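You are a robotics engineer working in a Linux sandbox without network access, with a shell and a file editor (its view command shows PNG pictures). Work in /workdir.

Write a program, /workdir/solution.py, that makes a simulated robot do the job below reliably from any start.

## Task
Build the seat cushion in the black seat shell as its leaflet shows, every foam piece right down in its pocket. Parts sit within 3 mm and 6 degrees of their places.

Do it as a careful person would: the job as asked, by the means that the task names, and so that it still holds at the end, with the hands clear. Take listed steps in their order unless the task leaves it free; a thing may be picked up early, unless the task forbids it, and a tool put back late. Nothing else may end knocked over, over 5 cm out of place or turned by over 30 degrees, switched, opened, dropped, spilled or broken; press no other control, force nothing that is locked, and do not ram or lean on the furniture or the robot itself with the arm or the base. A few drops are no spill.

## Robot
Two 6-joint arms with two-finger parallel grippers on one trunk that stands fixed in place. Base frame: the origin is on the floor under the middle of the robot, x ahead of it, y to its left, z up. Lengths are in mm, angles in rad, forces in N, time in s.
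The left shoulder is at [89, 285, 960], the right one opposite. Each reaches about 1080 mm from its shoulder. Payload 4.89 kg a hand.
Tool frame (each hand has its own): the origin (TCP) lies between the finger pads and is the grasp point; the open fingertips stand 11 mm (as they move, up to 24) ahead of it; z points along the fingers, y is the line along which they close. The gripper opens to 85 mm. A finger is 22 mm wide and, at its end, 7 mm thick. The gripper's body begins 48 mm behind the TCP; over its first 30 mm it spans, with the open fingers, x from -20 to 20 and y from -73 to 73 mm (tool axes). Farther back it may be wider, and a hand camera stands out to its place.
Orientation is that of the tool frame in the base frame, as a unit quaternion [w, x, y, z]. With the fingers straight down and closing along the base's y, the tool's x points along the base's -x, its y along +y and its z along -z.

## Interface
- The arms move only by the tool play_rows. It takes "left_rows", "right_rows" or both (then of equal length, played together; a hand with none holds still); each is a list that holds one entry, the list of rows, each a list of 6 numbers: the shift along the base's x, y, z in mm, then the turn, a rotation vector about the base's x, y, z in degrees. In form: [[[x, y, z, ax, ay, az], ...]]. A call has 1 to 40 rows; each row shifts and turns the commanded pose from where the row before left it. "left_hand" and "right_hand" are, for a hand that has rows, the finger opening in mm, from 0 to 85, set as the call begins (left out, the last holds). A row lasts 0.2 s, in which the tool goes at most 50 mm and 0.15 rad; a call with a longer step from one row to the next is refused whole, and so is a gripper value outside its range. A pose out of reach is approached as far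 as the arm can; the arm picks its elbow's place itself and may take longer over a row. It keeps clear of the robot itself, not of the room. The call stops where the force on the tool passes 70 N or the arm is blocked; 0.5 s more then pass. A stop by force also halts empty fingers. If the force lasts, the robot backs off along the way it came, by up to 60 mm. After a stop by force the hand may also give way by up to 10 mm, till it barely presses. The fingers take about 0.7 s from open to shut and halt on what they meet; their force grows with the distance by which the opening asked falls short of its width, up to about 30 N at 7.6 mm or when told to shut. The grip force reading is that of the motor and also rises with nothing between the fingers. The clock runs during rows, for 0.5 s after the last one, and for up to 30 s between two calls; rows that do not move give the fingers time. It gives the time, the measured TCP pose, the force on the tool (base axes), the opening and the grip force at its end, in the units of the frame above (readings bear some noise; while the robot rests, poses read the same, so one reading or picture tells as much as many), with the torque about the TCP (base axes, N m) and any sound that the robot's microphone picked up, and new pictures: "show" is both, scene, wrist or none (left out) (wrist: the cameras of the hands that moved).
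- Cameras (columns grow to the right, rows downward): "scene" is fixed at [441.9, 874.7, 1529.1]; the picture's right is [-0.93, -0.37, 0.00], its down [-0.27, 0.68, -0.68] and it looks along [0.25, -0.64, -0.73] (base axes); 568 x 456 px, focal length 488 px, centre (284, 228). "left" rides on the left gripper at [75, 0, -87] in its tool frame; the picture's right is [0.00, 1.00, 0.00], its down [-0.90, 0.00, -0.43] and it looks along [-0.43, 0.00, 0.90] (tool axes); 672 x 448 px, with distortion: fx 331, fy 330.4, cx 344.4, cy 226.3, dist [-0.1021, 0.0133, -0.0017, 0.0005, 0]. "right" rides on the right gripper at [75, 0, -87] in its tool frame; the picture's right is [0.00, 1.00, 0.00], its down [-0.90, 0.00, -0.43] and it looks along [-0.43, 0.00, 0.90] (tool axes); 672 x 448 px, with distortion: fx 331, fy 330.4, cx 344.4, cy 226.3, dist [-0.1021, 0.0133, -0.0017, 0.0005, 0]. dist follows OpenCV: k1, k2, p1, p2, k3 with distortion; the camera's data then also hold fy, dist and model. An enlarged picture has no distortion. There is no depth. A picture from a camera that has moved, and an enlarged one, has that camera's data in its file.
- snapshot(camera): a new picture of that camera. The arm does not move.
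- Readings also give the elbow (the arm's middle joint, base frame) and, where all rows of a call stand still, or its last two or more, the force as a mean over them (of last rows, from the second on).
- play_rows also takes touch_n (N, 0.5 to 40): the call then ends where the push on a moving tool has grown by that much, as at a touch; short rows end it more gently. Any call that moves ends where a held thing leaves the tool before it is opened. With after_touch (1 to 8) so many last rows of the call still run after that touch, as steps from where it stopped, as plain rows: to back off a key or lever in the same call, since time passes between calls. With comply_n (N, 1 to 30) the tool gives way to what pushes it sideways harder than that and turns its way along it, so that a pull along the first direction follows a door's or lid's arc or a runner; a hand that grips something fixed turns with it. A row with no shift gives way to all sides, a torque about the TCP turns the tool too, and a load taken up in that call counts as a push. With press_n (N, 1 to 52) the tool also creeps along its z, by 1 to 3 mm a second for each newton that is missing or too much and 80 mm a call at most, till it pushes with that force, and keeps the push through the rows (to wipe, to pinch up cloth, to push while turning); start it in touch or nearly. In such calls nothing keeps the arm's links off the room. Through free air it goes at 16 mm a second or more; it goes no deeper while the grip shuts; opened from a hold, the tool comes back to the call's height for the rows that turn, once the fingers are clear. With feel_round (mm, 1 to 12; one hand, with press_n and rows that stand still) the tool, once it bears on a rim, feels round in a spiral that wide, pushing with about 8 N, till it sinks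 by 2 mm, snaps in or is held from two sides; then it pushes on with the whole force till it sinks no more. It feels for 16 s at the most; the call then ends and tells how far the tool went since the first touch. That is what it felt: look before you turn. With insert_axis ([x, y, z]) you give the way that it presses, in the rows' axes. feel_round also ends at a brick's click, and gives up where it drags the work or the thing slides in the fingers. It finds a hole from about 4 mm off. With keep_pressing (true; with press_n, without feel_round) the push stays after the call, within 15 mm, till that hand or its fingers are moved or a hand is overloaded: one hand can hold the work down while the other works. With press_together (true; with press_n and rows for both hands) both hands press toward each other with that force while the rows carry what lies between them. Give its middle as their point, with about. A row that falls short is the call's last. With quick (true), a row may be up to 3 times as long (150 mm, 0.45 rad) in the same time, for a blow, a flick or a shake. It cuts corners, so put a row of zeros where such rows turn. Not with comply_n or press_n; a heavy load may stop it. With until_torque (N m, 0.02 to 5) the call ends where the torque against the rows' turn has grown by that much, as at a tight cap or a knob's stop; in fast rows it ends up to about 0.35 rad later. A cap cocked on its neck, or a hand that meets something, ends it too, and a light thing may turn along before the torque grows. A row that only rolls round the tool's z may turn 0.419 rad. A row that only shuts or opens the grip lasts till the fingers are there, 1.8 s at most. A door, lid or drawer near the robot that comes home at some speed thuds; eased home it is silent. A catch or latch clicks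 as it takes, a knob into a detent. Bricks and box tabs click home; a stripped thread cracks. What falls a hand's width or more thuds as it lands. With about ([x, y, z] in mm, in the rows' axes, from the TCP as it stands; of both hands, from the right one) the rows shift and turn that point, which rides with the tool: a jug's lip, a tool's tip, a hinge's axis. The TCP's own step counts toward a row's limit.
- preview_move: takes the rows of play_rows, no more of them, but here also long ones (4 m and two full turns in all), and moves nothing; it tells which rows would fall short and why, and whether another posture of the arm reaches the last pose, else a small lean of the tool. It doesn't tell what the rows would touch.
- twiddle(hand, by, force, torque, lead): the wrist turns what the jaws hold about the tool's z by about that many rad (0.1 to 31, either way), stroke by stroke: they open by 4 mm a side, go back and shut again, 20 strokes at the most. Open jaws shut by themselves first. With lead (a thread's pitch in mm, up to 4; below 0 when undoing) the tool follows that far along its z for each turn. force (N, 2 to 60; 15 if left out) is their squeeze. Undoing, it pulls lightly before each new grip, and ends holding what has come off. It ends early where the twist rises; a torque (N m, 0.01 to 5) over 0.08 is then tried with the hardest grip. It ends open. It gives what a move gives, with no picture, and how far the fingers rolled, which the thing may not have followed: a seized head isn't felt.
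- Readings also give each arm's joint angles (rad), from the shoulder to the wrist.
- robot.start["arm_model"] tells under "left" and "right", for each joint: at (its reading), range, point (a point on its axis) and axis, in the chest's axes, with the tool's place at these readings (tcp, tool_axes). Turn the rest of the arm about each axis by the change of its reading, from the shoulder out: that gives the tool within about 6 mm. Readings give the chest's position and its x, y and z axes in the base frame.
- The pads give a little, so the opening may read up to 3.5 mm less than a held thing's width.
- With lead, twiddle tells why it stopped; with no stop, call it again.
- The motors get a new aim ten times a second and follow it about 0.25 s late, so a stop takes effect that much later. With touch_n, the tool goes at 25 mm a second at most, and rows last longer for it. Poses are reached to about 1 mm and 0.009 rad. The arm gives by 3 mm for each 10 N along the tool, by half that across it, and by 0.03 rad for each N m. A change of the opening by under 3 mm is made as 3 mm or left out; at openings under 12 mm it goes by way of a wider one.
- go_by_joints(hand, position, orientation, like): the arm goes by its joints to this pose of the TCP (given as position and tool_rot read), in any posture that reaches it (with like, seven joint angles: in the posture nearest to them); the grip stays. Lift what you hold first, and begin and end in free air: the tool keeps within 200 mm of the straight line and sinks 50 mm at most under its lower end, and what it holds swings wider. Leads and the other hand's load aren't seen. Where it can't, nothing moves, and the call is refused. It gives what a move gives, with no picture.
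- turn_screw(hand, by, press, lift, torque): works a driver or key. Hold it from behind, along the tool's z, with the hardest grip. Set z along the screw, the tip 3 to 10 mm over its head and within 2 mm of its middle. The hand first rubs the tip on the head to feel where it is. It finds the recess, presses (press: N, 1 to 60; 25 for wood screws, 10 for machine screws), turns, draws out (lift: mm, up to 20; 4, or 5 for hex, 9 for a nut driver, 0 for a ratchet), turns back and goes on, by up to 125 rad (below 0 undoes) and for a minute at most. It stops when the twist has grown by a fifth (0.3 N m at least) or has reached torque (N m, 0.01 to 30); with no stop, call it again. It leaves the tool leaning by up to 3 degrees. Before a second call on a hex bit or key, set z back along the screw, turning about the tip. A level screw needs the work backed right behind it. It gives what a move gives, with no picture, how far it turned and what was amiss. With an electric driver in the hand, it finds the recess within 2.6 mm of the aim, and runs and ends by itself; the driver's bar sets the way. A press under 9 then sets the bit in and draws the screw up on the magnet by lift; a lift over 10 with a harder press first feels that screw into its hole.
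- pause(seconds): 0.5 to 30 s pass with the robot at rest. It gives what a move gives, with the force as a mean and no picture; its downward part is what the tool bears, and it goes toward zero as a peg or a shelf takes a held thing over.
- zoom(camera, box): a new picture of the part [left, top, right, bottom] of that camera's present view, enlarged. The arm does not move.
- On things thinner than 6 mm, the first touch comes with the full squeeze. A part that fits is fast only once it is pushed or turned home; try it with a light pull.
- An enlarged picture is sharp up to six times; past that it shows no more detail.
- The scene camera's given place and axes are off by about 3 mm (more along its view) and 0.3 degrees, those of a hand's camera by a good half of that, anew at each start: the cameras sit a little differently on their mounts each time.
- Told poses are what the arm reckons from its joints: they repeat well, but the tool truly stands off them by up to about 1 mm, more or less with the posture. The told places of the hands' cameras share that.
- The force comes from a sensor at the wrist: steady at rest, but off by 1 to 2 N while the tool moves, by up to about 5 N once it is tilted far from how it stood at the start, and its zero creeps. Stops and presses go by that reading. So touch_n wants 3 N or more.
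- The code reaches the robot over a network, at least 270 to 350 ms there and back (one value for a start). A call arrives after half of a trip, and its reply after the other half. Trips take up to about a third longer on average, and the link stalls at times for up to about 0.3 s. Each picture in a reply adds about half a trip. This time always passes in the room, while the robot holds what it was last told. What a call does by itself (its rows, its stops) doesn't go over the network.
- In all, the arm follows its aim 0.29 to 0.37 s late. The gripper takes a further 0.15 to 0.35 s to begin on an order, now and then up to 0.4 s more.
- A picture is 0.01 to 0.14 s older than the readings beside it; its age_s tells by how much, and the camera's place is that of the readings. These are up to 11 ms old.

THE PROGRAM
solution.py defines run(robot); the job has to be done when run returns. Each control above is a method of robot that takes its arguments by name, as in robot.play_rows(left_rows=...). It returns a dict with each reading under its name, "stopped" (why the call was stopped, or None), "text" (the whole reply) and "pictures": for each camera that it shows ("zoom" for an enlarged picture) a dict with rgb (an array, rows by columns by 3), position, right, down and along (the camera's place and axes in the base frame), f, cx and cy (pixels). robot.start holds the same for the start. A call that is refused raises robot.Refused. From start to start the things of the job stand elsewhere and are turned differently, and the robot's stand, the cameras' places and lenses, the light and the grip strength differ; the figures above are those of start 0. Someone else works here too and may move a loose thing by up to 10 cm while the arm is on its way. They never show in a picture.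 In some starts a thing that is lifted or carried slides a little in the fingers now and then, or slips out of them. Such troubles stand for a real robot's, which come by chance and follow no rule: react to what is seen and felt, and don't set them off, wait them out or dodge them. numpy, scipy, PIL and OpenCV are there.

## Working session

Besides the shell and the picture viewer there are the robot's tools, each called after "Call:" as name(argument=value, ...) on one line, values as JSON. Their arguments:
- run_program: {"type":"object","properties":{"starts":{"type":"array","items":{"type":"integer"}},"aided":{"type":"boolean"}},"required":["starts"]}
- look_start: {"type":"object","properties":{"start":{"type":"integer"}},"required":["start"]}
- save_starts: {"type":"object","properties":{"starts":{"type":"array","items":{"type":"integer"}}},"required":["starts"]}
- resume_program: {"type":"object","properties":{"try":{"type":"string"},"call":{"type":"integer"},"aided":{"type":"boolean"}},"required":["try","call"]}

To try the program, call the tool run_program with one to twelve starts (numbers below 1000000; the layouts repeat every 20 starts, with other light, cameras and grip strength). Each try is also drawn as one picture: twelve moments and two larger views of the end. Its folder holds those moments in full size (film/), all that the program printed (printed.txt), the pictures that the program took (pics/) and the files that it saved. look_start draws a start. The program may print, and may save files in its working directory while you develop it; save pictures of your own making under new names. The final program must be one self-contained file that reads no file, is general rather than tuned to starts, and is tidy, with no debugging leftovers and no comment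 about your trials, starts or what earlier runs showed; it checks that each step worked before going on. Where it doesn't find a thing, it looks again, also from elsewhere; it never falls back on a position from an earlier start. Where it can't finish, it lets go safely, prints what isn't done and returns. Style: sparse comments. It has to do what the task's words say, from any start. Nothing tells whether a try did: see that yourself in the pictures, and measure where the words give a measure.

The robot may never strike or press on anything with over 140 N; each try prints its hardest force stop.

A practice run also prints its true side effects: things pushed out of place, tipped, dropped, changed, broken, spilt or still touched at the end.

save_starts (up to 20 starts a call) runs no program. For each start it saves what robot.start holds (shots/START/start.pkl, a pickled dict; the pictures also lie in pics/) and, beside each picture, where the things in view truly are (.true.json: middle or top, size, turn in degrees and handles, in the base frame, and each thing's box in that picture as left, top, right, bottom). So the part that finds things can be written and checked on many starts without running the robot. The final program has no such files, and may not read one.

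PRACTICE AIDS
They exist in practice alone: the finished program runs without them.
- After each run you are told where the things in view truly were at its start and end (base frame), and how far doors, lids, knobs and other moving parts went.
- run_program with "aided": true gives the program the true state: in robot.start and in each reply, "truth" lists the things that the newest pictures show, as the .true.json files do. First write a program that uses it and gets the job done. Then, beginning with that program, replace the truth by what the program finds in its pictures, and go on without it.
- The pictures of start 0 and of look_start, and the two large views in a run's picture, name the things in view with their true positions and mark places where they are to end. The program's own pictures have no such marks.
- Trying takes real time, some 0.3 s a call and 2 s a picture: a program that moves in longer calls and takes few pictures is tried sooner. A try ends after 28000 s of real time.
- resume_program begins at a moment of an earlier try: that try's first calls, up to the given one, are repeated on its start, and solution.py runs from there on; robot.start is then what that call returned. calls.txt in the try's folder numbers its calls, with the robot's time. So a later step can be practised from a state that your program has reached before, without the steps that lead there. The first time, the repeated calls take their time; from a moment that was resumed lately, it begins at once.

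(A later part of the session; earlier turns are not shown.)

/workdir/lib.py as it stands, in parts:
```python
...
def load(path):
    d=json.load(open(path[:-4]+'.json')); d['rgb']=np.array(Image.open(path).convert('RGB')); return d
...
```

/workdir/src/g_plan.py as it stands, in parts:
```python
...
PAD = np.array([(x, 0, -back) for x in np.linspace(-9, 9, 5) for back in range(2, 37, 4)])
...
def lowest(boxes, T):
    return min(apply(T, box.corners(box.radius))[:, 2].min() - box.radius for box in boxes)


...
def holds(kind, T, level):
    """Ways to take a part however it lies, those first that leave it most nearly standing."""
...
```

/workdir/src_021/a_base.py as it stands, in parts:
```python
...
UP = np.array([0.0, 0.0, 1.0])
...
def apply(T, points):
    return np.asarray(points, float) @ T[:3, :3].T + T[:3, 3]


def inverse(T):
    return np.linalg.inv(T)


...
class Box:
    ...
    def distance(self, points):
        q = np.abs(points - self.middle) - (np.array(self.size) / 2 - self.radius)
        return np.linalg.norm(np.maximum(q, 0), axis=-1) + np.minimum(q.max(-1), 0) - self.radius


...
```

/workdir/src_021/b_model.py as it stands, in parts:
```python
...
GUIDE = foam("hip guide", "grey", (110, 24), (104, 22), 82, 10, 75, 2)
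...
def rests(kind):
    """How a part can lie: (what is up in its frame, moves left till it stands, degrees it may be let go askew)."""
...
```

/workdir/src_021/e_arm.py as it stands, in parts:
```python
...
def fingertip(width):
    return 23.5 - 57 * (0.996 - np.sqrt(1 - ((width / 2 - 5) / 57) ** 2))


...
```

```bash
cd /workdir; cat src/h_job.py
```

```text
# Places round the middle of the work from which the shell is sighted and the bench is searched.
OVER_SHELL = ((-20, 0, 230), (0, 60, 260), (-60, -60, 260))
NEAR_RING = ((-140, 240), (100, 240), (120, 0), (100, -240), (-140, -240), (-140, 0))
WIDE_RING = ((-170, 120), (30, 380), (220, 330), (0, 130), (0, -130), (220, -330), (-20, -400), (-170, -120))


class Unfinished(Exception):
    """The job can't go on."""


class Dropped(Exception):
    """The part has left the fingers."""


class Builder:
    def __init__(self, robot):
        self.robot = robot
        self.hands = {name: Hand(robot, name) for name in HANDS}
        self.hand = self.hands["left"]
        self.bench = None
        self.load = None

    # Moving and looking

    def held(self):
        return self.hand.T @ self.load.grip

    def move(self, *aims, **options):
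        """Moves the hand in use; returns why it stopped short, if it did."""
        stopped = self.hand.go(*aims, **options)
        if stopped: log("   stopped:", stopped, self.hand.aim, self.hand.width, self.hand.force)  #dev
        if self.load and self.hand.width < 0.55 * self.load.width:
            raise Dropped
        return stopped

    def travel(self, aim, width=None, look=True):
        """Goes over everything on the bench to the aim or, if that is low, to above it."""
        hand, top = self.hand, self.bench.top()
        floor, riding, step = top + TRAVEL, skin(gripper(85)), 45
        if self.load:
            carried = apply(self.load.grip, skin(self.load.kind.boxes))
            hang = min((carried @ frame(a)[2, :3]).min() for a in np.linspace(hand.aim, aim, 5))
            floor, riding = max(floor, top + CARRY - hang), np.vstack([riding, carried])
            step = 30 if self.load.kind.turns == 4 else 20
        elif hand.aim[2] < floor - 15:
            self.move(at_height(hand.aim, floor), step=20)
        aim = at_height(aim, max(aim[2], floor))
        for _ in range(2):
            before = hand.aim
            way = route(self.bench, hand.name, before, aim, floor, riding)
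            if not self.move(*way, width=width, step=step, look=look):
                return True
            if hand.reply["stopped"] or np.linalg.norm(hand.force) > 12:
                back = (before - hand.aim)[:3] * [1, 1, 0]
                self.move(hand.aim + [*back * min(1, 40 / (np.linalg.norm(back) + 1)), 0, 0], step=10)
                self.move(raised(hand.aim, 60), step=15)
                break
            for other in self.hands.values():
                if other is not hand and np.hypot(*(other.aim - hand.aim)[:2]) < 350:
                    other.go(at_height(other.aim, self.bench.level + 520))
        return False

    def park(self):
        side = 1 if self.hand.name == "left" else -1
        self.travel(tool((470 + side * 50, side * 560, self.bench.level + 330)), look=False)

    def use(self, name):
        if self.hand.name != name:
            self.park()
            self.hand = self.hands[name]

    def view(self):
        view = self.hand.view()
        record(self, view)  #dev
        return view

    def observe(self):
        view = self.view()
        if self.load:
            view.hide([(self.load.kind.boxes, self.held())], 8)
        self.bench.notice(view)
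        return view

    def looks(self, spot, offsets):
        """Yields the view from each (x, y, z, yaw) off the spot, or from as near there as a hand safely gets."""
        bench = self.bench
        for *offset, yaw in offsets:
            names = sorted(HANDS, key=lambda name: name != self.hand.name)[:1 if self.load else 2]
            wish = tool(spot + offset, yaw)
            for aim, name in itertools.product(np.linspace(wish, [*bench.shell[:2, 3] - [60, 0], *wish[2:]], 9), names):
                if reaches(name, aim) and (bench.beyond(aim) < 100 or aim[2] > bench.level + 250) \
                        and clearance(apply(frame(aim), skin(gripper(85))), bench.stand()) > 25:
                    self.use(name)
                    self.travel(aim, width=None if self.load else 85)
                    yield self.observe()
                    break

    # Finding the things

    def first_views(self):
        """The start's pictures, then more from the height at which the hands start."""
        views = [View(self.robot.start["pictures"]["scene"])] + [h.view() for h in self.hands.values()]
        yield views
        height = max(h.aim[2] for h in self.hands.values())
        for name, x, y in (("right", 480, -400), ("left", 480, 150), ("left", 650, 150), ("left", 600, 450)):
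            self.hands[name].go(tool((x, y, height)), look=True)
            views.append(self.hands[name].view())
            yield views

    def find_work(self):
        for views in self.first_views():
            shell, score = find_shell(views, range(620, 861, 30))
            leaflet = find_leaflet(views, shell) if score > 0.7 else None
            log("shell", vec(shell), score, None if leaflet is None else vec(leaflet))  #dev
            if leaflet is not None:
                break
        if score <= 0.7:
            raise Unfinished("the seat shell wasn't found")
        self.bench = Bench(shell, leaflet, shell[:3, 3])
        self.hand = self.hands["right"]
        self.use("left")
        view, seen = self.sight_empty_shell(shell)
        for _ in range(4):
            before, level = seen, self.feel_level(seen)
            view, seen = self.sight_empty_shell(before)
            if gap(seen, before) < 5:
                break
        shell = pose((*seen[:2, 3], level), yaw_of(seen))
        self.hand.wood = view.wood
        self.hand.saw_too_high(seen[2, 3] - level)
        view.eye[2] -= self.hand.mount_error
        self.bench = Bench(shell, find_leaflet(views + [view], shell), self.bench.middle)
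        self.bench.notice(view)
        self.check_camera("right")
        self.use("left")

    def sight_empty_shell(self, guess):
        """A close view of the shell and its pose there."""
        views = []
        for offset in OVER_SHELL:
            self.travel(drawn_in(self.hand.name, tool(guess[:3, 3] + offset)))
            views.append(self.view())
            for start in shell_guesses(views, guess):
                result = fit(views[-1:], SHELL, start, (20, 20, 20, 0.2, 0.2, 6), reaches=(20, 14, 9, 5, 3, 2, 1.5))
                log("close", vec(result.T), result.share, result.count)  #dev
                if result.share > 0.68:
                    return views[-1], pose(result.T[:3, 3], yaw_of(result.T))
        raise Unfinished("the seat shell wasn't found")

    def check_camera(self, name):
        """Shows the shell to this hand's camera, which learns its own place from that."""
        self.use(name)
        for offset in OVER_SHELL:
            self.travel(drawn_in(name, tool(self.bench.shell[:3, 3] + offset)))
            if self.sight_shell(self.observe()) is not None:
                break

    def feel_level(self, shell):
        """The bench's height, from a light touch on the floor of an empty pocket."""
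        pocket = shell @ STEPS[1][1][1]
        aim = tool(pocket[:3, 3] + fingertip(0) * UP, wrap(yaw_of(shell), 90))
        self.travel(aim, width=0, look=False)
        self.move(raised(aim, 30), step=20)
        touched = self.move(raised(aim, -10), step=2, touch=4)
        off = self.hand.T[2, 3] - aim[2]
        log("level", shell[2, 3], shell[2, 3] + off, self.hand.force)  #dev
        self.move(raised(aim, 40), step=10)
        return shell[2, 3] + (off if touched and abs(off) < 9 else 0)

    def survey(self, ring, done):
        """Looks from the ring's places, then straight at what was only glimpsed, till done; returns the views."""
        def tour():
            yield from self.looks(self.bench.middle, [(x, y, 260, 0) for x, y in ring])
            for part in [p for p in self.bench.loose if not p.sure]:
                yield from self.looks(part.T[:3, 3], ((0, 50, 240, 0), (-30, -50, 240, 0)))

        views = []
        for view in tour():
            views.append(view)
            if done():
                break
        log("loose", [(p.kind.colour, p.T[:2, 3].round().tolist(), round(p.seen_from), p.sure) for p in self.bench.loose], [k.name for k in self.bench.missing()])  #dev
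        return views

    def examine(self, kind, spot):
        """Looks from several sides for a part that has fallen or lies askew at about that spot."""
        bench = self.bench
        log("!examine", kind.colour, spot[:3])  #dev
        spot, before = np.array([*spot[:2], bench.level]), list(bench.loose)
        views = list(self.looks(spot, ((10, 120, 200, 0), (60, 0, 200, 0), (10, -120, 200, 0), (-60, 0, 200, 0))))
        if views:
            self.sight_shell(views[-1])
        bench.loose = [p for p in bench.loose if p in before or p.kind is not kind or gap(p.T, pose(spot)) > 130]
        for kind in [kind] + [k for k in bench.missing() if k is not kind] if views else ():
            evidence = [unexplained(view, kind, bench.parts(), bench.shell) for view in views]
            for seed in itertools.islice(filter(bench.may_hold_a_part, likely_spots(views, evidence, spot, 200)), 2):
                T = find_lying(views, evidence, kind, seed, alike(kind, bench.parts()))
                if T is not None and bench.stands_free(kind, T):
                    bench.enter(kind, T)
                elif T is not None:
                    bench.loose.append(Part(kind, settled(kind, T, bench.level), 300, stray=True))
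                if T is not None and kind not in bench.missing():
                    break

    def search(self, kind):
        """Looks all over the bench for a part of this kind, standing or not; returns whether it found one."""
        bench = self.bench

        def found():
            return any(part.kind is kind and part.sure for part in bench.loose)

        views = self.survey(NEAR_RING + WIDE_RING, found)
        if not found():
            bench.loose = [part for part in bench.loose if part.sure]
            evidence = [unexplained(view, kind, bench.parts(), bench.shell) for view in views]
            spots = likely_spots(views, evidence, bench.middle, 600)
            for spot in itertools.islice(filter(bench.may_hold_a_part, spots), 4):
                self.examine(kind, spot)
                if found():
                    break
        return found()

    def sight_shell(self, view, least=0.68):
        """The shell's pose in this picture, if it is about where it was."""
        bench = self.bench
        hidden = bench.lying_about() + ([(self.load.kind.boxes, self.held())] if self.load else [])
        result = fit([view], SHELL, bench.shell, (4, 4, 3, 0.25, 0.25, 2), hidden=hidden, riders=bench.seated)
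        log("   shell", vec(inverse(bench.shell) @ result.T), round(result.share, 2), result.count, result.spread[:3])  #dev
        if result.share < least or result.count < 60 or result.spread[:3].max() > 0.7:
            return None
        bench.set_shell(result.T)
        self.hand.saw_too_high(result.T[2, 3] - bench.level)
        return result.T

    def refind_shell(self):
        bench, views = self.bench, []
        offsets = ((-30, 0, 290, 0), (-30, 130, 290, 0), (-30, -130, 290, 0), (80, 0, 290, 0))
        for view in self.looks(bench.shell[:3, 3], offsets):
            views.append(view)
            for guess in shell_guesses(views, bench.shell):
                result = fit(views, SHELL, guess, (10, 10, 3, 0.2, 0.2, 5), reaches=(12, 8, 5, 3, 2, 1.5),
                             hidden=bench.lying_about(), riders=bench.seated)
                log("refind", vec(guess), vec(result.T), result.share, result.count)  #dev
                if result.share > 0.68 and result.count > 100:
                    bench.set_shell(result.T)
                    return
        raise Unfinished("the seat shell is no longer to be seen")

    def sight_load(self, view):
        """Finds how the part now sits in the fingers; returns whether that worked."""
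        kind, home = self.load.kind, self.hand.T @ self.load.first_grip
        options = dict(reaches=(5, 3, 2, 1.5), squash=min(1.0, self.hand.width / kind.thickness), home=home)
        results = [fit([view], kind, guess, (1.5, 1.5, 6, 0.5, 0.6, 1.5), **options)
                   for guess in (self.held(), home, shifted(home, -7 * UP), shifted(home, -14 * UP))]
        result = max(results, key=lambda r: r.share * r.count)
        log("   load", vec(inverse(home) @ result.T), round(result.share, 2), result.count, "w", self.hand.width)  #dev
        if result.share > 0.55:
            self.load.grip = inverse(self.hand.T) @ result.T
        return result.share > 0.55

    def in_pocket(self, view, shell, kind, place):
        """Whether the picture shows the part right down in its pocket."""
        others = [(k.boxes, shell @ p) for k, p in self.bench.seated if p is not place]
        home = shell @ place
        nearer = [(b, T) for b, T in others if b is kind.boxes or gap(T, pose(view.eye)) < gap(home, pose(view.eye))]
        result = fit([view], sunk(kind), home, (1.5, 1.5, 3, 3, 3, 2), reaches=(5, 3, 2, 1.5), hidden=nearer)
        good = result.share > 0.7 and result.count > 30 and sits(kind, home, result.T)
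        log("   seat", kind.colour, vec(inverse(home) @ result.T), round(result.share, 2), result.count, good)  #dev
        return good

    def confirm(self, kind, place, *at_hand):
        """Looks at a filled pocket, if need be from more sides; a part that isn't right down becomes a stray."""
        bench = self.bench
        spot = apply(bench.shell @ place, [0, 0, kind.height])
        for view in itertools.chain(at_hand, self.looks(spot, [(0, 0, 100, yaw) for yaw in (-50, 50)])):
            shell = self.sight_shell(view)
            if shell is not None and self.in_pocket(view, shell, kind, place):
                return True
        bench.seated = [seat for seat in bench.seated if seat[1] is not place]
        self.refind_shell()
        self.examine(kind, apply(bench.shell, place[:3, 3]))
        return False

    # Handling one part

    def plan(self, kind, place):
        return make_plan(self.bench, kind, place, {name: hand.aim for name, hand in self.hands.items()})

    def approach(self, plan, place):
        """Goes over the planned part and looks at it; returns the plan for what is there, if it is near."""
        part, kind = plan.part, plan.part.kind
        self.use(plan.hand)
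        if not self.travel(raised(plan.aim, HOVER), width=kind.thickness + OPENING):
            self.bench.failed.append((plan.hand, plan.aim))
            return None
        part.seen_from = np.inf
        self.observe()
        if part.seen_from == np.inf and part in self.bench.loose:
            self.bench.failed.append((plan.hand, plan.aim))
            self.look_again(part)
        fresh = self.plan(kind, place)
        if fresh and fresh.part is part and fresh.hand == plan.hand \
                and np.abs(fresh.aim - plan.aim)[[0, 1, 3, 4]].max() < 12:
            return fresh
        return None

    def look_again(self, part):
        self.bench.loose = [p for p in self.bench.loose if p is not part]
        self.examine(part.kind, apply(part.T, part.kind.middle))

    def shut(self, part, load, opening):
        """Shuts the fingers; returns whether the part is between them."""
        self.move(width=0, still=5)
        self.move(still=1)
        log("   shut", self.hand.width, self.hand.reply[self.hand.name + "_gripper_force"])  #dev
        if 0.55 * load.width < self.hand.width < load.width + 3:
            self.bench.lift(part)
            self.load = load
        else:
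            self.move(width=opening, still=5)
        return self.load is not None

    def pick(self, plan):
        """Takes the standing part under the hand; returns whether it is in the fingers."""
        hand, part, kind, aim = self.hand, plan.part, plan.part.kind, plan.aim
        self.move(raised(aim, kind.height - kind.grip + 45), step=15)
        if not self.move(aim, step=5, touch=6, look=True):
            result = fit([self.view()], kind, plan.start, (5, 5, 3, 0, 0, 5))
            log("   low", vec(inverse(plan.start) @ result.T), round(result.share, 2), result.count)  #dev
            if result.share > 0.55 and gap(result.T, plan.start) < 8:
                centred = grip_aim(kind, result.T, aim[4])
                centred[2:4] = aim[2], aim[3] + wrap(centred[3] - aim[3])
                self.move(hand.toward(centred), step=3, still=1)
                x, _, z = apply(inverse(hand.T), result.T[:3, 3])
                load = Load(kind, pose((x, 0, z), pitch=aim[4] - 180), kind.thickness)
                if self.shut(part, load, kind.thickness + OPENING):
                    return True
        self.move(raised(hand.aim, HOVER), step=20, look=True)
        self.observe()
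        if part in self.bench.loose and gap(part.T, plan.start) < 8:
            self.bench.failed.append((hand.name, aim))
            self.look_again(part)
        return False

    def rescue(self, part):
        """Takes a stray part to a free place on the bench, standing or a move nearer to that."""
        bench, kind = self.bench, part.kind
        way = plan_rescue(bench, part, self.hand.name)
        log("!rescue", kind.colour, "lean", lean_of(part.T), way and (way[0], way[1].aim, way[1].moves, way[1].load.width, way[2]))  #dev
        if way is None:
            if not self.drag(part):
                in_the_way = [p for p in bench.loose if p.sure and not p.stray and gap(p.T, part.T) < 160]
                for neighbour in sorted(in_the_way, key=lambda p: gap(p.T, part.T))[:1]:
                    neighbour.stray = True
            return self.look_again(part)
        name, hold, opening = way
        self.use(name)
        hand, aim = self.hand, hold.aim.copy()
        bench.failed.append((name, hold.aim))
        self.travel(raised(aim, HOVER), width=opening)
        result = fit([self.view()], kind, part.T, (3, 3, 3, 1, 1, 1), hidden=alike(kind, bench.parts(part)))
        log("   hover", result.T[:3, 3] - part.T[:3, 3], result.share, result.count)  #dev
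        if result.share > 0.4:
            across = frame(aim)[:3, 1]
            aim[:3] += across * (across @ (apply(result.T, kind.middle) - apply(part.T, kind.middle)))
            if opening < hold.span + 6:
                # With so little room, one finger is to slide down the rounded top and not to land on the foot.
                aim[:3] -= 1.5 * part.T[:3, 2]
            if self.move(hand.toward(aim), step=4, touch=5):
                self.move(raised(hand.aim, 3), step=2)
            if hand.T[2, 3] < aim[2] + 10 and self.shut(part, hold.load, opening):
                self.move(raised(hand.aim, 30), step=5)
                return self.put_aside()
        self.move(raised(hand.aim, 40), step=10)
        self.look_again(part)

    def drag(self, part):
        """Draws a lying part into the open with the fingertips on its top; returns whether there was a way to."""
        way = plan_drag(self.bench, part) if lean_of(part.T) > 45 else None
        log("!drag", way)  #dev
        if way is None:
            return False
        name, aim, shift = way
        self.use(name)
        self.bench.failed.append((name, aim))
        if self.travel(raised(aim, HOVER), width=0, look=False):
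            self.move(raised(aim, 20), step=15)
            if self.move(raised(aim, -8), step=2, touch=3) and abs(self.hand.T[2, 3] - aim[2]) < 9:
                self.move(self.hand.aim + [*shift, 0, 0], step=4, press=4)
                log("   dragged", aim_of(self.hand.T) - aim, self.hand.force)  #dev
                part.T = shifted(part.T, shift)
            self.move(raised(self.hand.aim, 40), step=10)
            self.refind_shell()
        return True

    def let_go(self, extra):
        load, self.load = self.load, None
        self.move(width=load.width + extra, still=6)
        self.move(raised(self.hand.aim, 30), step=10)
        self.move(raised(self.hand.aim, HOVER - 30), step=20, look=True)

    def set_down(self, aim, part, early):
        """Lowers the held part to the bench and lets it go, unless it touches more than early mm too soon."""
        bench, spot = self.bench, apply(part.T, part.kind.middle)
        touched = False
        if self.travel(aim):
            self.observe()
            if clearance(apply(part.T, skin(part.kind.boxes)), bench.parts()) > 5:
                touched = self.move(raised(aim, -13), step=4, touch=4) and self.hand.reply["stopped"]
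        log("   set down", self.hand.T[2, 3] - aim[2], aim, part.stray)  #dev
        if not touched or self.hand.T[2, 3] > aim[2] + early:
            bench.failed.append((self.hand.name, aim))
            bench.mark(spot, 30, False)
            return False
        self.let_go(OPENING)
        bench.loose.append(part)
        if part.stray or early > 16:
            self.look_again(part)
        else:
            self.observe()
        return True

    def put_aside(self, place=None):
        # A part that touches too soon wherever it is tried has turned in the fingers.
        for pocket, early in [(place, 16)] * 2 + [(None, 16)] + [(None, 55)] * 3:
            _, aim, part = best_spot(self.bench, self.hand.name, self.load, self.held()[:3, 3], pocket)
            if aim is not None and self.set_down(aim, part, early):
                return
        raise Unfinished("there is no room to set a part down")

    def aim_for(self, end):
        aim = aim_of(pose(end[:3, 3], yaw_of(end)) @ inverse(self.load.grip))
        aim[3] = self.hand.aim[3] + wrap(aim[3] - self.hand.aim[3])
        return aim

    def insert(self, place):
        """Lowers the held part into its pocket and lets it go there; returns whether it went right down."""
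        bench, hand, kind = self.bench, self.hand, self.load.kind
        for _ in range(3):
            cost, end = best_end(bench, hand.name, kind, self.load.grip, bench.shell @ place)
            turned = inverse(bench.shell) @ end
            if cost == np.inf or not self.travel(aim_of(end @ inverse(self.load.grip))):
                return False
            view = self.view()
            if not self.sight_load(view):
                return False
            shell = self.sight_shell(view)
            if shell is not None:
                break
            self.refind_shell()
        else:
            return False
        aim = self.aim_for(shell @ turned)
        self.move(at_height(aim, hand.aim[2] - 8))
        for nudge in ((0, 0), (0, 0), (1.8, 0), (-1.8, 0), (0, 1.8), (0, -1.8)):
            if self.move(raised(aim, RIM - FLOOR + 6), step=5, touch=6, look=True):
                self.move(raised(hand.aim, 6), step=3, look=True)
            view = self.view()
            shell = self.sight_shell(view, 0.45) if self.sight_load(view) else None
            if shell is None:
                return False
            aim = self.aim_for(shell @ turned @ pose((*nudge, 0)))
            if hand.T[2, 3] > aim[2] + 35:
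                return False
            command = hand.toward(aim)
            self.move(raised(command, RIM - FLOOR + 4), step=3, still=1)
            self.move(raised(command, -6), step=2, touch=6)
            log("   depth", aim_of(hand.T) - aim, hand.force)  #dev
            if hand.T[2, 3] < aim[2] + 4.5:
                self.let_go(RELEASE)
                return True
        return False

    # The job

    def advance(self, kind, place):
        """Does the next thing toward filling this pocket."""
        bench = self.bench
        for part in [p for p in bench.loose if p.stray]:
            if part.kind is not kind or not sits(kind, bench.shell @ place, part.T):
                return self.rescue(part)
            bench.lift(part)
            return bench.seated.append((kind, place))
        plan = self.plan(kind, place)
        log("plan", kind.name, plan and (plan.hand, plan.aim, plan.direct, round(plan.cost, 2)))  #dev
        if plan is None:
            hemmed_in = [p for p in bench.loose if p.kind is kind and p.sure]
            if hemmed_in:
                hemmed_in[0].stray = True
            elif not (self.search(kind) or self.search(kind)):
                raise Unfinished(f"no {kind.name} was found")
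            return
        plan = self.approach(plan, place)
        if plan and self.pick(plan):
            if plan.direct and self.insert(place):
                bench.seated.append((kind, place))
                self.confirm(kind, place, self.view())
            else:
                self.put_aside(place)
                if plan.direct and bench.missing():
                    self.examine(bench.missing()[0], apply(bench.shell, place[:3, 3]))

    def fill(self, kind, place):
        for _ in range(24):
            if self.bench.filled(place):
                return
            try:
                self.advance(kind, place)
            except Dropped:
                fallen, self.load = self.load.kind, None
                log("DROPPED", fallen.name, self.hand.aim)  #dev
                print(f"A {fallen.name} has left the fingers; looking for it.")
                self.examine(fallen, self.hand.aim)
        if not self.bench.filled(place):
            raise Unfinished(f"a {kind.name} couldn't be put in its pocket")

    def check(self):
        """Looks the whole cushion over; returns whether every part is right down."""
        bench, doubtful = self.bench, list(self.bench.seated)
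        for view in self.looks(bench.shell[:3, 3], ((-20, 0, 200, 0), (-20, 0, 200, 60), (-20, 0, 200, -60))):
            shell = self.sight_shell(view)
            doubtful = [seat for seat in doubtful if shell is None or not self.in_pocket(view, shell, *seat)]
            if not doubtful:
                break
        log("!doubtful", len(doubtful))  #dev
        return all(self.confirm(*seat) for seat in doubtful)

    def build(self):
        self.find_work()
        self.survey(NEAR_RING, lambda: not self.bench.missing())
        for _ in range(4):
            for kind, place in itertools.chain(*STEPS):
                self.fill(kind, place)
            if self.check():
                return
        raise Unfinished("not every part stays in its pocket")

    def stand_clear(self):
        """Sets down what is still held and lifts the hand away."""
        with contextlib.suppress(Unfinished, Dropped):
            if self.load:
                self.put_aside()
        if self.load:
            load, self.load = self.load, None
            self.move(at_height(self.hand.aim, self.bench.level + 30), step=4, touch=4)
            self.move(width=load.width + RELEASE, still=6)
        if self.bench:
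            self.move(at_height(self.hand.aim, max(self.hand.aim[2], self.bench.level + 260)), step=25)


def run(robot):
    builder = Builder(robot)
    try:
        builder.build()
    except Exception as trouble:
        log("!TROUBLE", __import__("traceback").format_exc().replace(";", ","))  #dev
        empty = [kind.name for kind, place in itertools.chain(*STEPS)
                 if not (builder.bench and builder.bench.filled(place))]
        print(f"Not done: {trouble}. Not in their pockets: {', '.join(empty) or 'none known'}.")
    with contextlib.suppress(robot.Refused):
        builder.stand_clear()
```

```bash
cd /workdir; cat src/f_bench.py src/e_arm.py; cat tresc.py | head -80; cat sub.py
```

```text
@dataclass(eq=False)
class Part:
    kind: Body
    T: np.ndarray
    seen_from: float = 0.0        # how far off the camera was
    stray: bool = False           # it doesn't stand free on the bench
    only_eye: np.ndarray = None   # while it may be something else that looks so from there

    @property
    def sure(self):
        return self.only_eye is None


@functools.lru_cache(maxsize=None)
def skin(boxes):
    """Points all over these boxes."""
    points = []
    for box in boxes:
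        axes = [np.linspace(m - s / 2, m + s / 2, int(s // 8) + 2) for m, s in zip(box.middle, box.size)]
        grid = np.stack(np.meshgrid(*axes), -1).reshape(-1, 3)
        points.append(grid[np.abs(box.distance(grid)) < 3])
    return np.vstack(points)


def clearance(points, shapes, least=30.0):
    """How near the points come to these (boxes, pose) pairs, if nearer than least."""
    for boxes, T in shapes:
        span = max(np.linalg.norm(box.corners(), axis=1).max() for box in boxes)
        near = points[np.linalg.norm(points - T[:3, 3], axis=1) < span + least]
        if len(near):
            local = apply(inverse(T), near)
            least = min(least, *(box.distance(local).min() for box in boxes))
    return least


class Bench:
    """What is known of the things on the bench."""

    def __init__(self, shell, leaflet, middle):
        self.shell, self.leaflet, self.level = shell, leaflet, shell[2, 3]
        self.middle = np.array([*middle[:2], self.level])
        self.loose, self.seated, self.failed = [], [], []
        self.hull = ConvexHull(apply(shell, SHELL.boxes[0].corners())[:, :2])
        xs, ys = np.arange(-400, 401, 10.0), np.arange(-600, 601, 10.0)
        self.grid = np.stack(np.meshgrid(xs, ys, 0.0), -1)[:, :, 0] + self.middle
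        self.bare = np.zeros(self.grid.shape[:2], np.uint8)

    def set_shell(self, T):
        self.shell = pose((*T[:2, 3], self.level), yaw_of(T))

    def beyond(self, points):
        """How far the points lie outside the area that is known to be bench, since things stand round it."""
        return (np.asarray(points)[..., :2] @ self.hull.equations[:, :2].T + self.hull.equations[:, 2]).max(-1)

    def filled(self, place):
        return any(p is place for _, p in self.seated)

    def built(self):
        return [(kind.boxes, self.shell @ place) for kind, place in self.seated]

    def lying_about(self, but=None):
        return [(p.kind.boxes, p.T) for p in self.loose if p is not but]

    def parts(self, but=None):
        return self.built() + self.lying_about(but)

    def stand(self):
        return [] if self.leaflet is None else [(LEAFLET_STAND, self.leaflet)]

    def obstacles(self, but=None):
        return self.parts(but) + self.stand() + [(SHELL.boxes, self.shell)]

    def top(self):
        tops = [apply(T, box.corners())[:, 2].max() for boxes, T in self.lying_about() for box in boxes]
        return max([self.level + FLOOR + POMMEL.height, *tops])

    def missing(self):
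        have = [kind for kind, _ in self.seated] + [p.kind for p in self.loose if p.sure]
        return [k for k in KINDS if have.count(k) < sum(kind is k for step in STEPS for kind, _ in step)]

    def notice(self, view):
        """Brings the loose parts and the map of bare wood up to date."""
        found = []
        known = self.built() + [(p.kind.boxes, p.T) for p in self.loose if p.stray]
        for kind in KINDS:
            for T in find_standing(view, kind, self.level, self.middle, 650, known, self.shell):
                if self.stands_free(kind, T):
                    found.append(self.enter(kind, T, view.eye))
        for part in list(self.loose):
            if part not in found:
                seen, filled, wood = cover(view, part.kind, part.T)
                if seen > 0.5 and filled < 0.5 and wood > 0.35:
                    self.loose.remove(part)
        pixels = view.project(self.grid.reshape(-1, 3))
        clear = view.visible(pixels, view.open & (1 - view.paint(self.parts(), 3)))
        clear &= np.linalg.norm(self.grid.reshape(-1, 3) - view.eye, axis=1) < 600
        self.bare.flat[clear] = view.sample(view.mask("wood"), pixels[clear]) > 0.5

    def stands_free(self, kind, T):
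        foot = apply(T, skin(kind.boxes[:1]))
        return lean_of(T) < 5 and abs(T[2, 3] - self.level) < 9 and clearance(foot, [(SHELL.boxes, self.shell)]) > -2 \
            and clearance(apply(T, [[0, 0, 8]]), self.stand() + [(SHELL.boxes, self.shell)]) > 8

    def enter(self, kind, T, eye=None):
        """Notes a standing part that was seen from that eye, or from several sides."""
        T = pose((*T[:2, 3], self.level), yaw_of(T))
        far = 250 if eye is None else np.linalg.norm(T[:3, 3] - eye)
        near = [p for p in self.loose if gap(p.T, T) < (24 if GUIDE in (kind, p.kind) else 36) and not p.stray]
        part = next((p for p in near if p.kind is kind), None) or Part(kind, T, np.inf, only_eye=eye)
        if part.sure or eye is None or kind.turns == 4 or self.beyond(T[:3, 3]) < 30 \
                or (gap(part.T, T) < 12 and np.linalg.norm(eye - part.only_eye) > 60):
            part.only_eye = None
        if far < max(1.2 * part.seen_from, 300):
            part.T, part.seen_from = T, far
        self.loose = [p for p in self.loose if p not in near] + [part]
        if part.sure:
            self.hull = ConvexHull(np.vstack([self.hull.points[self.hull.vertices], part.T[:2, 3]]))
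        return part

    def lift(self, part):
        self.loose.remove(part)
        if not part.stray:
            self.mark(part.T[:3, 3], 45, True)

    def mark(self, spot, radius, bare):
        self.bare[np.linalg.norm((self.grid - spot)[..., :2], axis=2) < radius] = bare

    def may_hold_a_part(self, spot):
        return self.beyond(spot) < 200 and clearance(spot[None], self.stand()) > 8

    def free_spots(self, kind):
        """Bare places, surely on the bench, with room for such a part; the roomiest first."""
        beyond = self.beyond(self.grid)
        room = np.minimum(cv2.distanceTransform(self.bare, cv2.DIST_L2, 3) * 10, 65 - beyond) * (beyond < 0)
        for _, T in self.parts():
            room = np.minimum(room, np.linalg.norm((self.grid - apply(T, [0, 0, 25]))[..., :2], axis=2) - 37)
        spots = []
        for k in np.argsort(-room.ravel())[:int((room > np.hypot(*kind.boxes[0].size[:2]) / 2 + 6).sum())]:
            spot = self.grid.reshape(-1, 3)[k]
            if all(np.linalg.norm(spot - s) > 35 for s in spots):
                spots.append(spot)
        return spots


# Heights over the tallest part of the TCP and of a carried part on the way, and over a grip for a look.
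TRAVEL, CARRY, HOVER = 40.0, 16.0, 90.0
# How much wider than a part the fingers open to take it and to let it go.
OPENING, RELEASE = 18, 8
TILTS = range(-60, 41, 10)


def tool(position, yaw=0.0, tilt=0.0):
    """A hand's aim: its camera lies behind the heading yaw, and tilt swings the fingers ahead."""
    return np.array([*position, yaw, tilt], float)


def frame(aim):
    return pose(aim[:3], aim[3], 180 - aim[4])


def raised(aim, by):
    return aim + [0, 0, by, 0, 0]


def at_height(aim, z):
    return raised(aim, z - aim[2])


def placed(aim, spot, yaw):
    """An aim that is given round the origin, turned by yaw and taken to the spot."""
    return tool(apply(pose(spot, yaw), aim[:3]), wrap(aim[3] + yaw), aim[4])


def aim_of(T):
    """The aim nearest to a tool frame whose fingers close along a level line."""
    yaw = yaw_of(T)
    z = pose(yaw=-yaw)[:3, :3] @ T[:3, 2]
    return tool(T[:3, 3], yaw, np.degrees(np.arctan2(z[0], -z[2])))


def fingertip(width):
    return 23.5 - 57 * (0.996 - np.sqrt(1 - ((width / 2 - 5) / 57) ** 2))


def gripper(width):
    """The hand as boxes in the tool frame."""
    tip, inner = fingertip(width), width / 2
    boxes = [slab((-20, 20), (-71, 71), (-48, -105)), slab((-55, 45), (-45, 45), (-87, -150)),
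             slab((40, 98), (-15, 15), (-87, -125))]
    for s in (-1, 1):
        boxes += [slab((-11, 11), (s * inner, s * (inner + 7)), (tip, tip - 39)),
                  slab((-8, 8), (s * inner, s * (inner + 14)), (tip - 6, tip - 42)),
                  slab((-15, 15), (s * (inner - 1), s * (inner + 22)), (tip - 40, -50)),
                  slab((-15, 15), (s * inner, s * (inner + 34)), (tip - 46, -50))]
    return tuple(boxes)


def wrist_joints(hand, aim):
    """Middles of the arm's last joints, or None unless it gets there with its elbow bent and its wrist in range."""
    side = 1 if hand == "left" else -1
    shoulder, z = np.array([60, side * 420, 960]), frame(aim)[:3, 2]
    wrist = aim[:3] - 242 * z - shoulder
    far = np.hypot(*wrist[:2])
    if far < 200:
        return None
    heading = np.arctan2(wrist[1], wrist[0]) + side * np.arcsin(134 / far)
    ahead = np.array([np.cos(heading), np.sin(heading), 0])
    axis = np.cross(UP, ahead)
    link = np.cross(z, axis)
    if np.linalg.norm(link) < 0.5:
        return None
    joint = wrist - 100 * link / np.linalg.norm(link)
    if not 150 < np.hypot(joint @ ahead, joint[2]) < 803 or abs(aim[3] - np.degrees(heading)) > 160:
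        return None
    return shoulder + np.array([aim[:3] - 160 * z - shoulder, wrist, joint, joint + side * 134 * axis])


def reaches(hand, aim):
    return wrist_joints(hand, aim) is not None


def drawn_in(hand, aim):
    """The aim or, if that is too far, the nearest one on the way from there toward the hand's shoulder."""
    near = np.array([400, 300 if hand == "left" else -300, *aim[2:]])
    return next((a for a in np.linspace(aim, near, 25) if reaches(hand, a)), near)


class Hand:
    def __init__(self, robot, name):
        self.robot, self.name = robot, name
        self.read(robot.start)
        self.goal = self.T.copy()
        self.aim = aim_of(self.T)
        self.wood = None
        self.mount_error, self.sightings = 0.0, 0

    def read(self, reply):
        w, x, y, z = reply[self.name + "_tool_rot"]
        self.T = np.eye(4)
        self.T[:3, :3] = Rotation.from_quat([x, y, z, w]).as_matrix()
        self.T[:3, 3] = reply[self.name + "_position"]
        self.width = reply[self.name + "_width"]
        self.force = np.array(reply[self.name + "_wrist_force"])
        self.reply = reply

    def play(self, rows, width, **options):
        if width is not None:
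            options[self.name + "_hand"] = float(np.clip(width, 0, 85))
        reply = self.robot.play_rows(**{self.name + "_rows": [rows]}, **options)
        self.read(reply)
        return reply["stopped"]

    def go(self, *aims, width=None, step=45.0, touch=None, press=None, still=0, look=False):
        """Straight from aim to aim. Returns why it stopped short, or None."""
        rows, stations = [], []
        aim, goal = self.aim, self.goal
        for end in aims:
            way = end - aim
            count = int(np.ceil(max(np.linalg.norm(way[:3]) / step, np.hypot(*way[3:]) / 7.5, 1)))
            for k in range(1, count + 1):
                stations.append(aim + way * k / count)
                T = frame(stations[-1])
                turn = Rotation.from_matrix(T[:3, :3] @ goal[:3, :3].T).as_rotvec(degrees=True)
                rows.append([*(T[:3, 3] - goal[:3, 3]).tolist(), *turn.tolist()])
                goal = T
            aim = end
        for _ in range(still or (2 if look else 0 if rows else 1)):
            rows.append([0.0] * 6)
            stations.append(aim)
        options = {"touch_n": touch} if touch else {"press_n": press} if press else {}
        for first in range(0, len(rows), 40):
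            if look and first + 40 >= len(rows):
                options["show"] = "wrist"
            stopped = self.play(rows[first:first + 40], width, **options)
            self.aim = stations[:first + 40][-1]
            self.goal = frame(self.aim)
            if stopped or np.linalg.norm(self.T[:3, 3] - self.aim[:3]) > 6:
                self.resync(stations[first:first + 40])
                return stopped or "fell short"
        if press:
            self.resync(stations)
        return None

    def resync(self, stations):
        """After a stop, the commanded pose is where the tool got to."""
        self.goal = self.T.copy()
        self.aim = aim_of(self.T)
        near = min(stations, key=lambda s: np.linalg.norm(s[:3] - self.aim[:3]))
        self.aim[3] = near[3] + wrap(self.aim[3] - near[3])

    def toward(self, aim):
        """What to command so that the tool, which stands a little off its command, comes to aim."""
        off = aim_of(self.T) - self.aim
        off[3] = wrap(off[3])
        return aim - off

    def picture(self):
        pictures = self.reply.get("pictures") or {}
        if self.name not in pictures or self.reply["stopped"]:
            pictures = self.robot.snapshot(camera=self.name)["pictures"]
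        self.reply = dict(self.reply, pictures=None)
        return pictures[self.name]

    def view(self):
        view = View(self.picture(), self.wood)
        view.eye += self.mount_error * self.T[:3, 2]
        view.hide([(gripper(self.width), self.T)])
        return view

    def saw_too_high(self, by):
        """Learns how far along the tool the camera sits off its told place."""
        self.sightings += 1
        self.mount_error += by / min(self.sightings, 5)


from lib import *
import pickle,time,sys
from multiprocessing import Pool
def job(i):
    s=pickle.load(open(f'shots/{i}/start.pkl','rb')); TT=true_things(i); S0=[T for b,T in TT if b is SHELL][0]
    class R: start=s
    V=[View(s['pictures']['scene'])]+[Hand(R,h).view() for h in HANDS]; L=find_leaflet(V,S0); rng=np.random.default_rng(i+int(sys.argv[1])); lines=[]
    for case in range(4):
        B=Bench(S0,L,S0[:3,3]); B.loose=[Part(b,T,300) for b,T in TT if b is not SHELL]; B.hull=ConvexHull(np.vstack([B.hull.points]+[p.T[:2,3] for p in B.loose]))
        B.bare[:]=np.min([b.distance(apply(inverse(S0),B.grid+[0,0,3])) for b in SHELL.boxes],0)>0
        n=(rng.integers(12),rng.integers(12),12+rng.integers(2),14)[case]; seq=sum(STEPS,[])
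        for j,(kind,place) in enumerate(seq[:n+1]):
            c=[p for p in B.loose if p.kind is kind]; p=c[rng.integers(len(c))]; B.lift(p)
            if j<n: B.seated.append((kind,place))
        rs=rests(kind); up,mv,_=rs[1] if case==1 and i%2 else rs[4+rng.integers(2)] if kind is GUIDE else rs[2+rng.integers(4)]
        for _ in range(200):
            T=np.eye(4); T[:3,:3]=(Rotation.from_euler('z',rng.uniform(0,6.3))*Rotation.align_vectors([UP],[up])[0]).as_matrix()
            spot=p.T[:3,3]+rng.uniform(0,1)*(apply(S0,place[:3,3])-p.T[:3,3])+[*rng.normal(0,15,2),0]
            T[:3,3]=[*(spot-apply(T,kind.middle))[:2],740-lowest(kind.boxes,T)]
            if clearance(apply(T,skin(kind.boxes)),B.obstacles())>0: break
        part=Part(kind,T,300,True); B.loose.append(part); out=f'{i} {kind.colour} m{mv} at {spot[:2].round()} top {T[:2,2].round(1)}:'; t=time.time(); hand='left'
        for k in range(6):
            w=plan_rescue(B,part,hand)
            if w is None: out+=' NONE'; break
            hand,h,o=w; c,aim,new=best_spot(B,hand,h.load,part.T[:3,3],but=part); B.lift(part); B.loose.append(new); part=new
            out+=f' {hand[0]}({h.aim[3]:.0f},{h.aim[4]:.0f},w{h.load.width}+{o-h.load.width})>({aim[3]:.0f},{aim[4]:.0f})m{h.moves}'
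            if not new.stray: break
        lines.append(out+f' {time.time()-t:.0f}s')
    return lines
if __name__=='__main__':
    for l in Pool(2).imap(job,range(int(sys.argv[2]),int(sys.argv[3]))): print('\n'.join(l),flush=True)
def sub(f,a,b,n=1):
    f='/workdir/src/'+f if not f.startswith(('/','.')) else f
    s=open(f).read(); assert s.count(a)==n,(f,s.count(a),a); open(f,'w').write(s.replace(a,b))
def between(f,a,b,new):
    f='/workdir/src/'+f; s=open(f).read(); i=s.index(a); j=s.index(b,i) if b else len(s); open(f,'w').write(s[:i]+new+s[j:])
```

```bash
cd /workdir; cp -r src src_025
cat > /tmp/tq.py <<'EOF'
from lib import *
up,_,_=rests(GUIDE)[2]
T=np.eye(4); T[:3,:3]=Rotation.align_vectors([UP],[up])[0].as_matrix(); T[:3,3]=[0,0,-lowest(GUIDE.boxes,T)]
for k,(up,mv,_) in enumerate(rests(GUIDE)):
    T=np.eye(4); T[:3,:3]=Rotation.align_vectors([UP],[up])[0].as_matrix(); T[:3,3]=[0,0,-lowest(GUIDE.boxes,T)]
    H=holds(GUIDE,T,0)
    print('rest',k,mv,len(H))
    for h in H[:10]:
        pads=apply(inverse(h.load.grip),PAD+[0,0,fingertip(h.load.width)])
        print('  ',round(h.cost,2),h.moves,h.aim.round(),h.load.width,'tcp in part',apply(inverse(h.load.grip),[0,0,0]).round(),'foot dist',GUIDE.boxes[0].distance(pads).min().round(1))
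EOF
cat lib.py; PYTHONPATH=. python /tmp/tq.py
```

```text
import glob
exec(''.join(open(f).read() for f in sorted(glob.glob('/workdir/src/*.py'))))
import json,re
from PIL import Image
def load(path):
    d=json.load(open(path[:-4]+'.json')); d['rgb']=np.array(Image.open(path).convert('RGB')); return d
KIND={'yellow':YELLOW,'blue':BLUE,'green':GREEN,'grey':GUIDE,'orange':POMMEL,'black':SHELL}
def true_things(i):
    from tr import truth
    out=[]
    for t in truth(i%20):
        b=KIND[t['name'].split()[0]]; out.append((b,pose([*t['centre'][:2],740],t['yaw']+(90 if b is GUIDE else 0))))
    return out
def draw(v,items,k=1,gain=1.5):
    im=cv2.resize(np.clip(v.rgb*gain,0,255).astype(np.uint8),None,fx=k,fy=k,interpolation=cv2.INTER_CUBIC)
    for b,T,*c in items:
        for p in outline(v,b.boxes,T,3.)[1]: cv2.circle(im,tuple(np.round((p+.5)*k-.5).astype(int).tolist()),0 if k<2 else 1,c[0] if c else (255,0,255),-1)
    return im
np.set_printoptions(precision=2,suppress=True,linewidth=200)
def log(*a): print(*a)
def vec(T): return np.r_[T[:3, 3], Rotation.from_matrix(T[:3, :3]).as_rotvec(degrees=True)]
import pickle
K={k.colour:k for k in KINDS}
def records(run):
    R=pickle.load(open(run+'/rec.pkl','rb'))
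    files=sorted(glob.glob(run+'/pics/*.png'),key=lambda f:int(f.split('/')[-1].split('_')[0]))[3:]
    eyes=[np.array(json.load(open(f[:-4]+'.json'))['position']) for f in files]; k=0
    for r in R:
        while np.abs(eyes[k]-r['eye']).max()>0.06: k+=1
        while k+1<len(files) and np.abs(eyes[k+1]-r['eye']).max()<0.06 and not any(np.abs(q['eye']-r['eye']).max()<0.06 and q is not r for q in R): k+=1
        r['file']=files[k]; k=min(k+1,len(files)-1)
    return R
_W={}
def rview(r,R=None):
    key=(r['file'].split('/')[1],r['hand'])
    v=View(load(r['file']),_W.get(key)); v.eye+=r.get('err',0)*r['T'][:3,2]; v.hide([(gripper(r['width']),r['T'])])
    if R is not None and key not in _W and r['hand']=='left': _W[key]=View(load(R[0]['file'])).wood; return rview(r)
    return vTraceback (most recent call last):
  File "/tmp/tq.py", line 1, in <module>
    from lib import *
  File "/workdir/lib.py", line 2, in <module>
    exec(''.join(open(f).read() for f in sorted(glob.glob('/workdir/src/*.py'))))
    ~~~~^^^^^^^^^^^^^^^^^^^^^^^^^^^^^^^^^^^^^^^^^^^^^^^^^^^^^^^^^^^^^^^^^^^^^^^^^
  File "<string>", line 12, in <module>
ModuleNotFoundError: No module named 'cv2'
```

```bash
cd /workdir; which -a python python3; python -c "import cv2; print(cv2.__version__)"; echo $PYTHONPATH; cp /tmp/tq.py tq.py; python tq.py
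```

```text
/bin/python
/bin/python3
4.12.0
rest 0 0 88
   0.0 0 [ 0.  0. 41. -0.  0.] 22 tcp in part [ 0.  0. 41.] foot dist 5.6
   0.0 0 [-0.  0. 53. -0.  0.] 22 tcp in part [-0.  0. 53.] foot dist 17.6
   0.0 0 [18.  0. 47. -0.  0.] 22 tcp in part [18.  0. 47.] foot dist 11.6
   0.0 0 [-18.   0.  47.  -0.   0.] 22 tcp in part [-18.   0.  47.] foot dist 11.6
   0.0 0 [  0.   0.  41. 180.   0.] 22 tcp in part [-0.  0. 41.] foot dist 5.6
   0.0 0 [  0.  -0.  53. 180.   0.] 22 tcp in part [ 0. -0. 53.] foot dist 17.6
   0.0 0 [-18.   0.  47. 180.   0.] 22 tcp in part [-18.   0.  47.] foot dist 11.6
   0.0 0 [ 18.  -0.  47. 180.   0.] 22 tcp in part [18. -0. 47.] foot dist 11.6
   0.5 0 [ 0.  0. 41. -0. 10.] 22 tcp in part [ 0.  0. 41.] foot dist 4.4
   0.5 0 [ 5.  0. 48. -0. 10.] 22 tcp in part [ 5.  0. 48.] foot dist 11.3
rest 1 2 176
   17.35 1 [ 21.   0.  53.   0. -60.] 22 tcp in part [-21.   0.  29.] foot dist 1.9
   17.35 1 [ 27.   0.  43.   0. -60.] 22 tcp in part [-27.   0.  39.] foot dist 12.3
   17.35 1 [ 15.   0.  63.   0. -60.] 22 tcp in part [-15.   0.  19.] foot dist -6.5
   17.35 1 [ 28.   0.  29.   0. -60.] 22 tcp in part [-28.   0.  53.] foot dist 25.7
   17.35 1 [ -21.   -0.   53. -180.  -60.] 22 tcp in part [21. -0. 29.] foot dist 1.9
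   17.35 1 [ -27.   -0.   43. -180.  -60.] 22 tcp in part [27. -0. 39.] foot dist 12.3
   17.35 1 [ -15.   -0.   63. -180.  -60.] 22 tcp in part [15. -0. 19.] foot dist -6.5
   17.35 1 [ -28.   -0.   29. -180.  -60.] 22 tcp in part [28. -0. 53.] foot dist 25.7
   17.85 1 [ 18.   0.  56.   0. -50.] 22 tcp in part [-18.   0.  26.] foot dist -2.1
   17.85 1 [ 26.   0.  47.   0. -50.] 22 tcp in part [-26.   0.  35.] foot dist 7.1
rest 2 1 255
   1.52 0 [ -54.   -0.   54. -180.  -60.] 22 tcp in part [ 1. -0. 54.] foot dist 17.5
   1.52 0 [ -52.   -0.   46. -180.  -60.] 22 tcp in part [-7. -0. 53.] foot dist 15.7
   1.52 0 [ -57.   -0.   63. -180.  -60.] 22 tcp in part [10. -0. 56.] foot dist 19.2
   1.52 0 [ -51.   -0.   73. -180.  -60.] 22 tcp in part [20. -0. 50.] foot dist 12.7
   2.02 0 [ -55.   -0.   65. -180.  -50.] 22 tcp in part [12. -0. 54.] foot dist 18.4
   2.02 0 [ -47.   -0.   74. -180.  -50.] 22 tcp in part [21. -0. 46.] foot dist 10.2
   2.02 0 [ -62.   -0.   56. -180.  -50.] 22 tcp in part [ 3. -0. 62.] foot dist 26.5
   2.02 0 [ -62.   -0.   47. -180.  -50.] 22 tcp in part [-5. -0. 62.] foot dist 26.2
   2.52 0 [-53.   0.  67.   0.  40.] 22 tcp in part [14.  0. 52.] foot dist 17.8
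   2.52 0 [-62.   0.  60.   0.  40.] 22 tcp in part [ 7.  0. 61.] foot dist 27.3
rest 3 1 255
   1.52 0 [ 54.   0.  54.  -0. -60.] 22 tcp in part [-1.  0. 54.] foot dist 17.5
   1.52 0 [ 52.   0.  46.  -0. -60.] 22 tcp in part [ 7.  0. 53.] foot dist 15.7
   1.52 0 [ 57.   0.  63.  -0. -60.] 22 tcp in part [-10.   0.  56.] foot dist 19.2
   1.52 0 [ 51.   0.  73.  -0. -60.] 22 tcp in part [-20.   0.  50.] foot dist 12.7
   2.02 0 [ 55.   0.  65.  -0. -50.] 22 tcp in part [-12.   0.  54.] foot dist 18.4
   2.02 0 [ 47.   0.  74.  -0. -50.] 22 tcp in part [-21.   0.  46.] foot dist 10.2
   2.02 0 [ 62.   0.  56.  -0. -50.] 22 tcp in part [-3.  0. 62.] foot dist 26.5
   2.02 0 [ 62.   0.  47.  -0. -50.] 22 tcp in part [ 5.  0. 62.] foot dist 26.2
   2.52 0 [ 53.  -0.  67. 180.  40.] 22 tcp in part [-14.  -0.  52.] foot dist 17.8
   2.52 0 [ 62.  -0.  60. 180.  40.] 22 tcp in part [-7. -0. 61.] foot dist 27.3
rest 4 2 42
   19.53 1 [ -10.  -41.   18. -180.  -60.] 82 tcp in part [-10.   6.  41.] foot dist 27.0
   19.53 1 [  25.  -41.   18. -180.  -60.] 82 tcp in part [25.  7. 41.] foot dist 27.0
   19.53 1 [ 10. -41.  18.   0. -60.] 82 tcp in part [10.  6. 41.] foot dist 27.0
   19.53 1 [-25. -41.  18.   0. -60.] 82 tcp in part [-25.   7.  41.] foot dist 27.0
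   20.6 1 [ -18.  -41.   19. -180.   40.] 82 tcp in part [-18.   7.  41.] foot dist 27.0
   20.6 1 [  29.  -41.   18. -180.   40.] 82 tcp in part [29.  7. 41.] foot dist 27.0
   20.6 1 [ 18. -41.  19.   0.  40.] 82 tcp in part [18.  7. 41.] foot dist 27.0
   20.6 1 [-29. -41.  18.   0.  40.] 82 tcp in part [-29.   7.  41.] foot dist 27.0
   34.1 2 [   0.  -41.   18. -180.    0.] 82 tcp in part [ 0.  6. 41.] foot dist 27.0
   34.1 2 [ -30.  -41.   18. -180.    0.] 82 tcp in part [-30.   6.  41.] foot dist 27.0
rest 5 2 42
   19.53 1 [ 10.  41.  18.  -0. -60.] 82 tcp in part [10. -6. 41.] foot dist 27.0
   19.53 1 [-25.  41.  18.  -0. -60.] 82 tcp in part [-25.  -7.  41.] foot dist 27.0
   19.53 1 [-10.  41.  18. 180. -60.] 82 tcp in part [-10.  -6.  41.] foot dist 27.0
   19.53 1 [ 25.  41.  18. 180. -60.] 82 tcp in part [25. -7. 41.] foot dist 27.0
   20.6 1 [18. 41. 19. -0. 40.] 82 tcp in part [18. -7. 41.] foot dist 27.0
   20.6 1 [-29.  41.  18.  -0.  40.] 82 tcp in part [-29.  -7.  41.] foot dist 27.0
   20.6 1 [-18.  41.  19. 180.  40.] 82 tcp in part [-18.  -7.  41.] foot dist 27.0
   20.6 1 [ 29.  41.  18. 180.  40.] 82 tcp in part [29. -7. 41.] foot dist 27.0
   34.1 2 [-0. 41. 18. -0.  0.] 82 tcp in part [-0. -6. 41.] foot dist 27.0
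   34.1 2 [30. 41. 18. -0.  0.] 82 tcp in part [30. -6. 41.] foot dist 27.0
```

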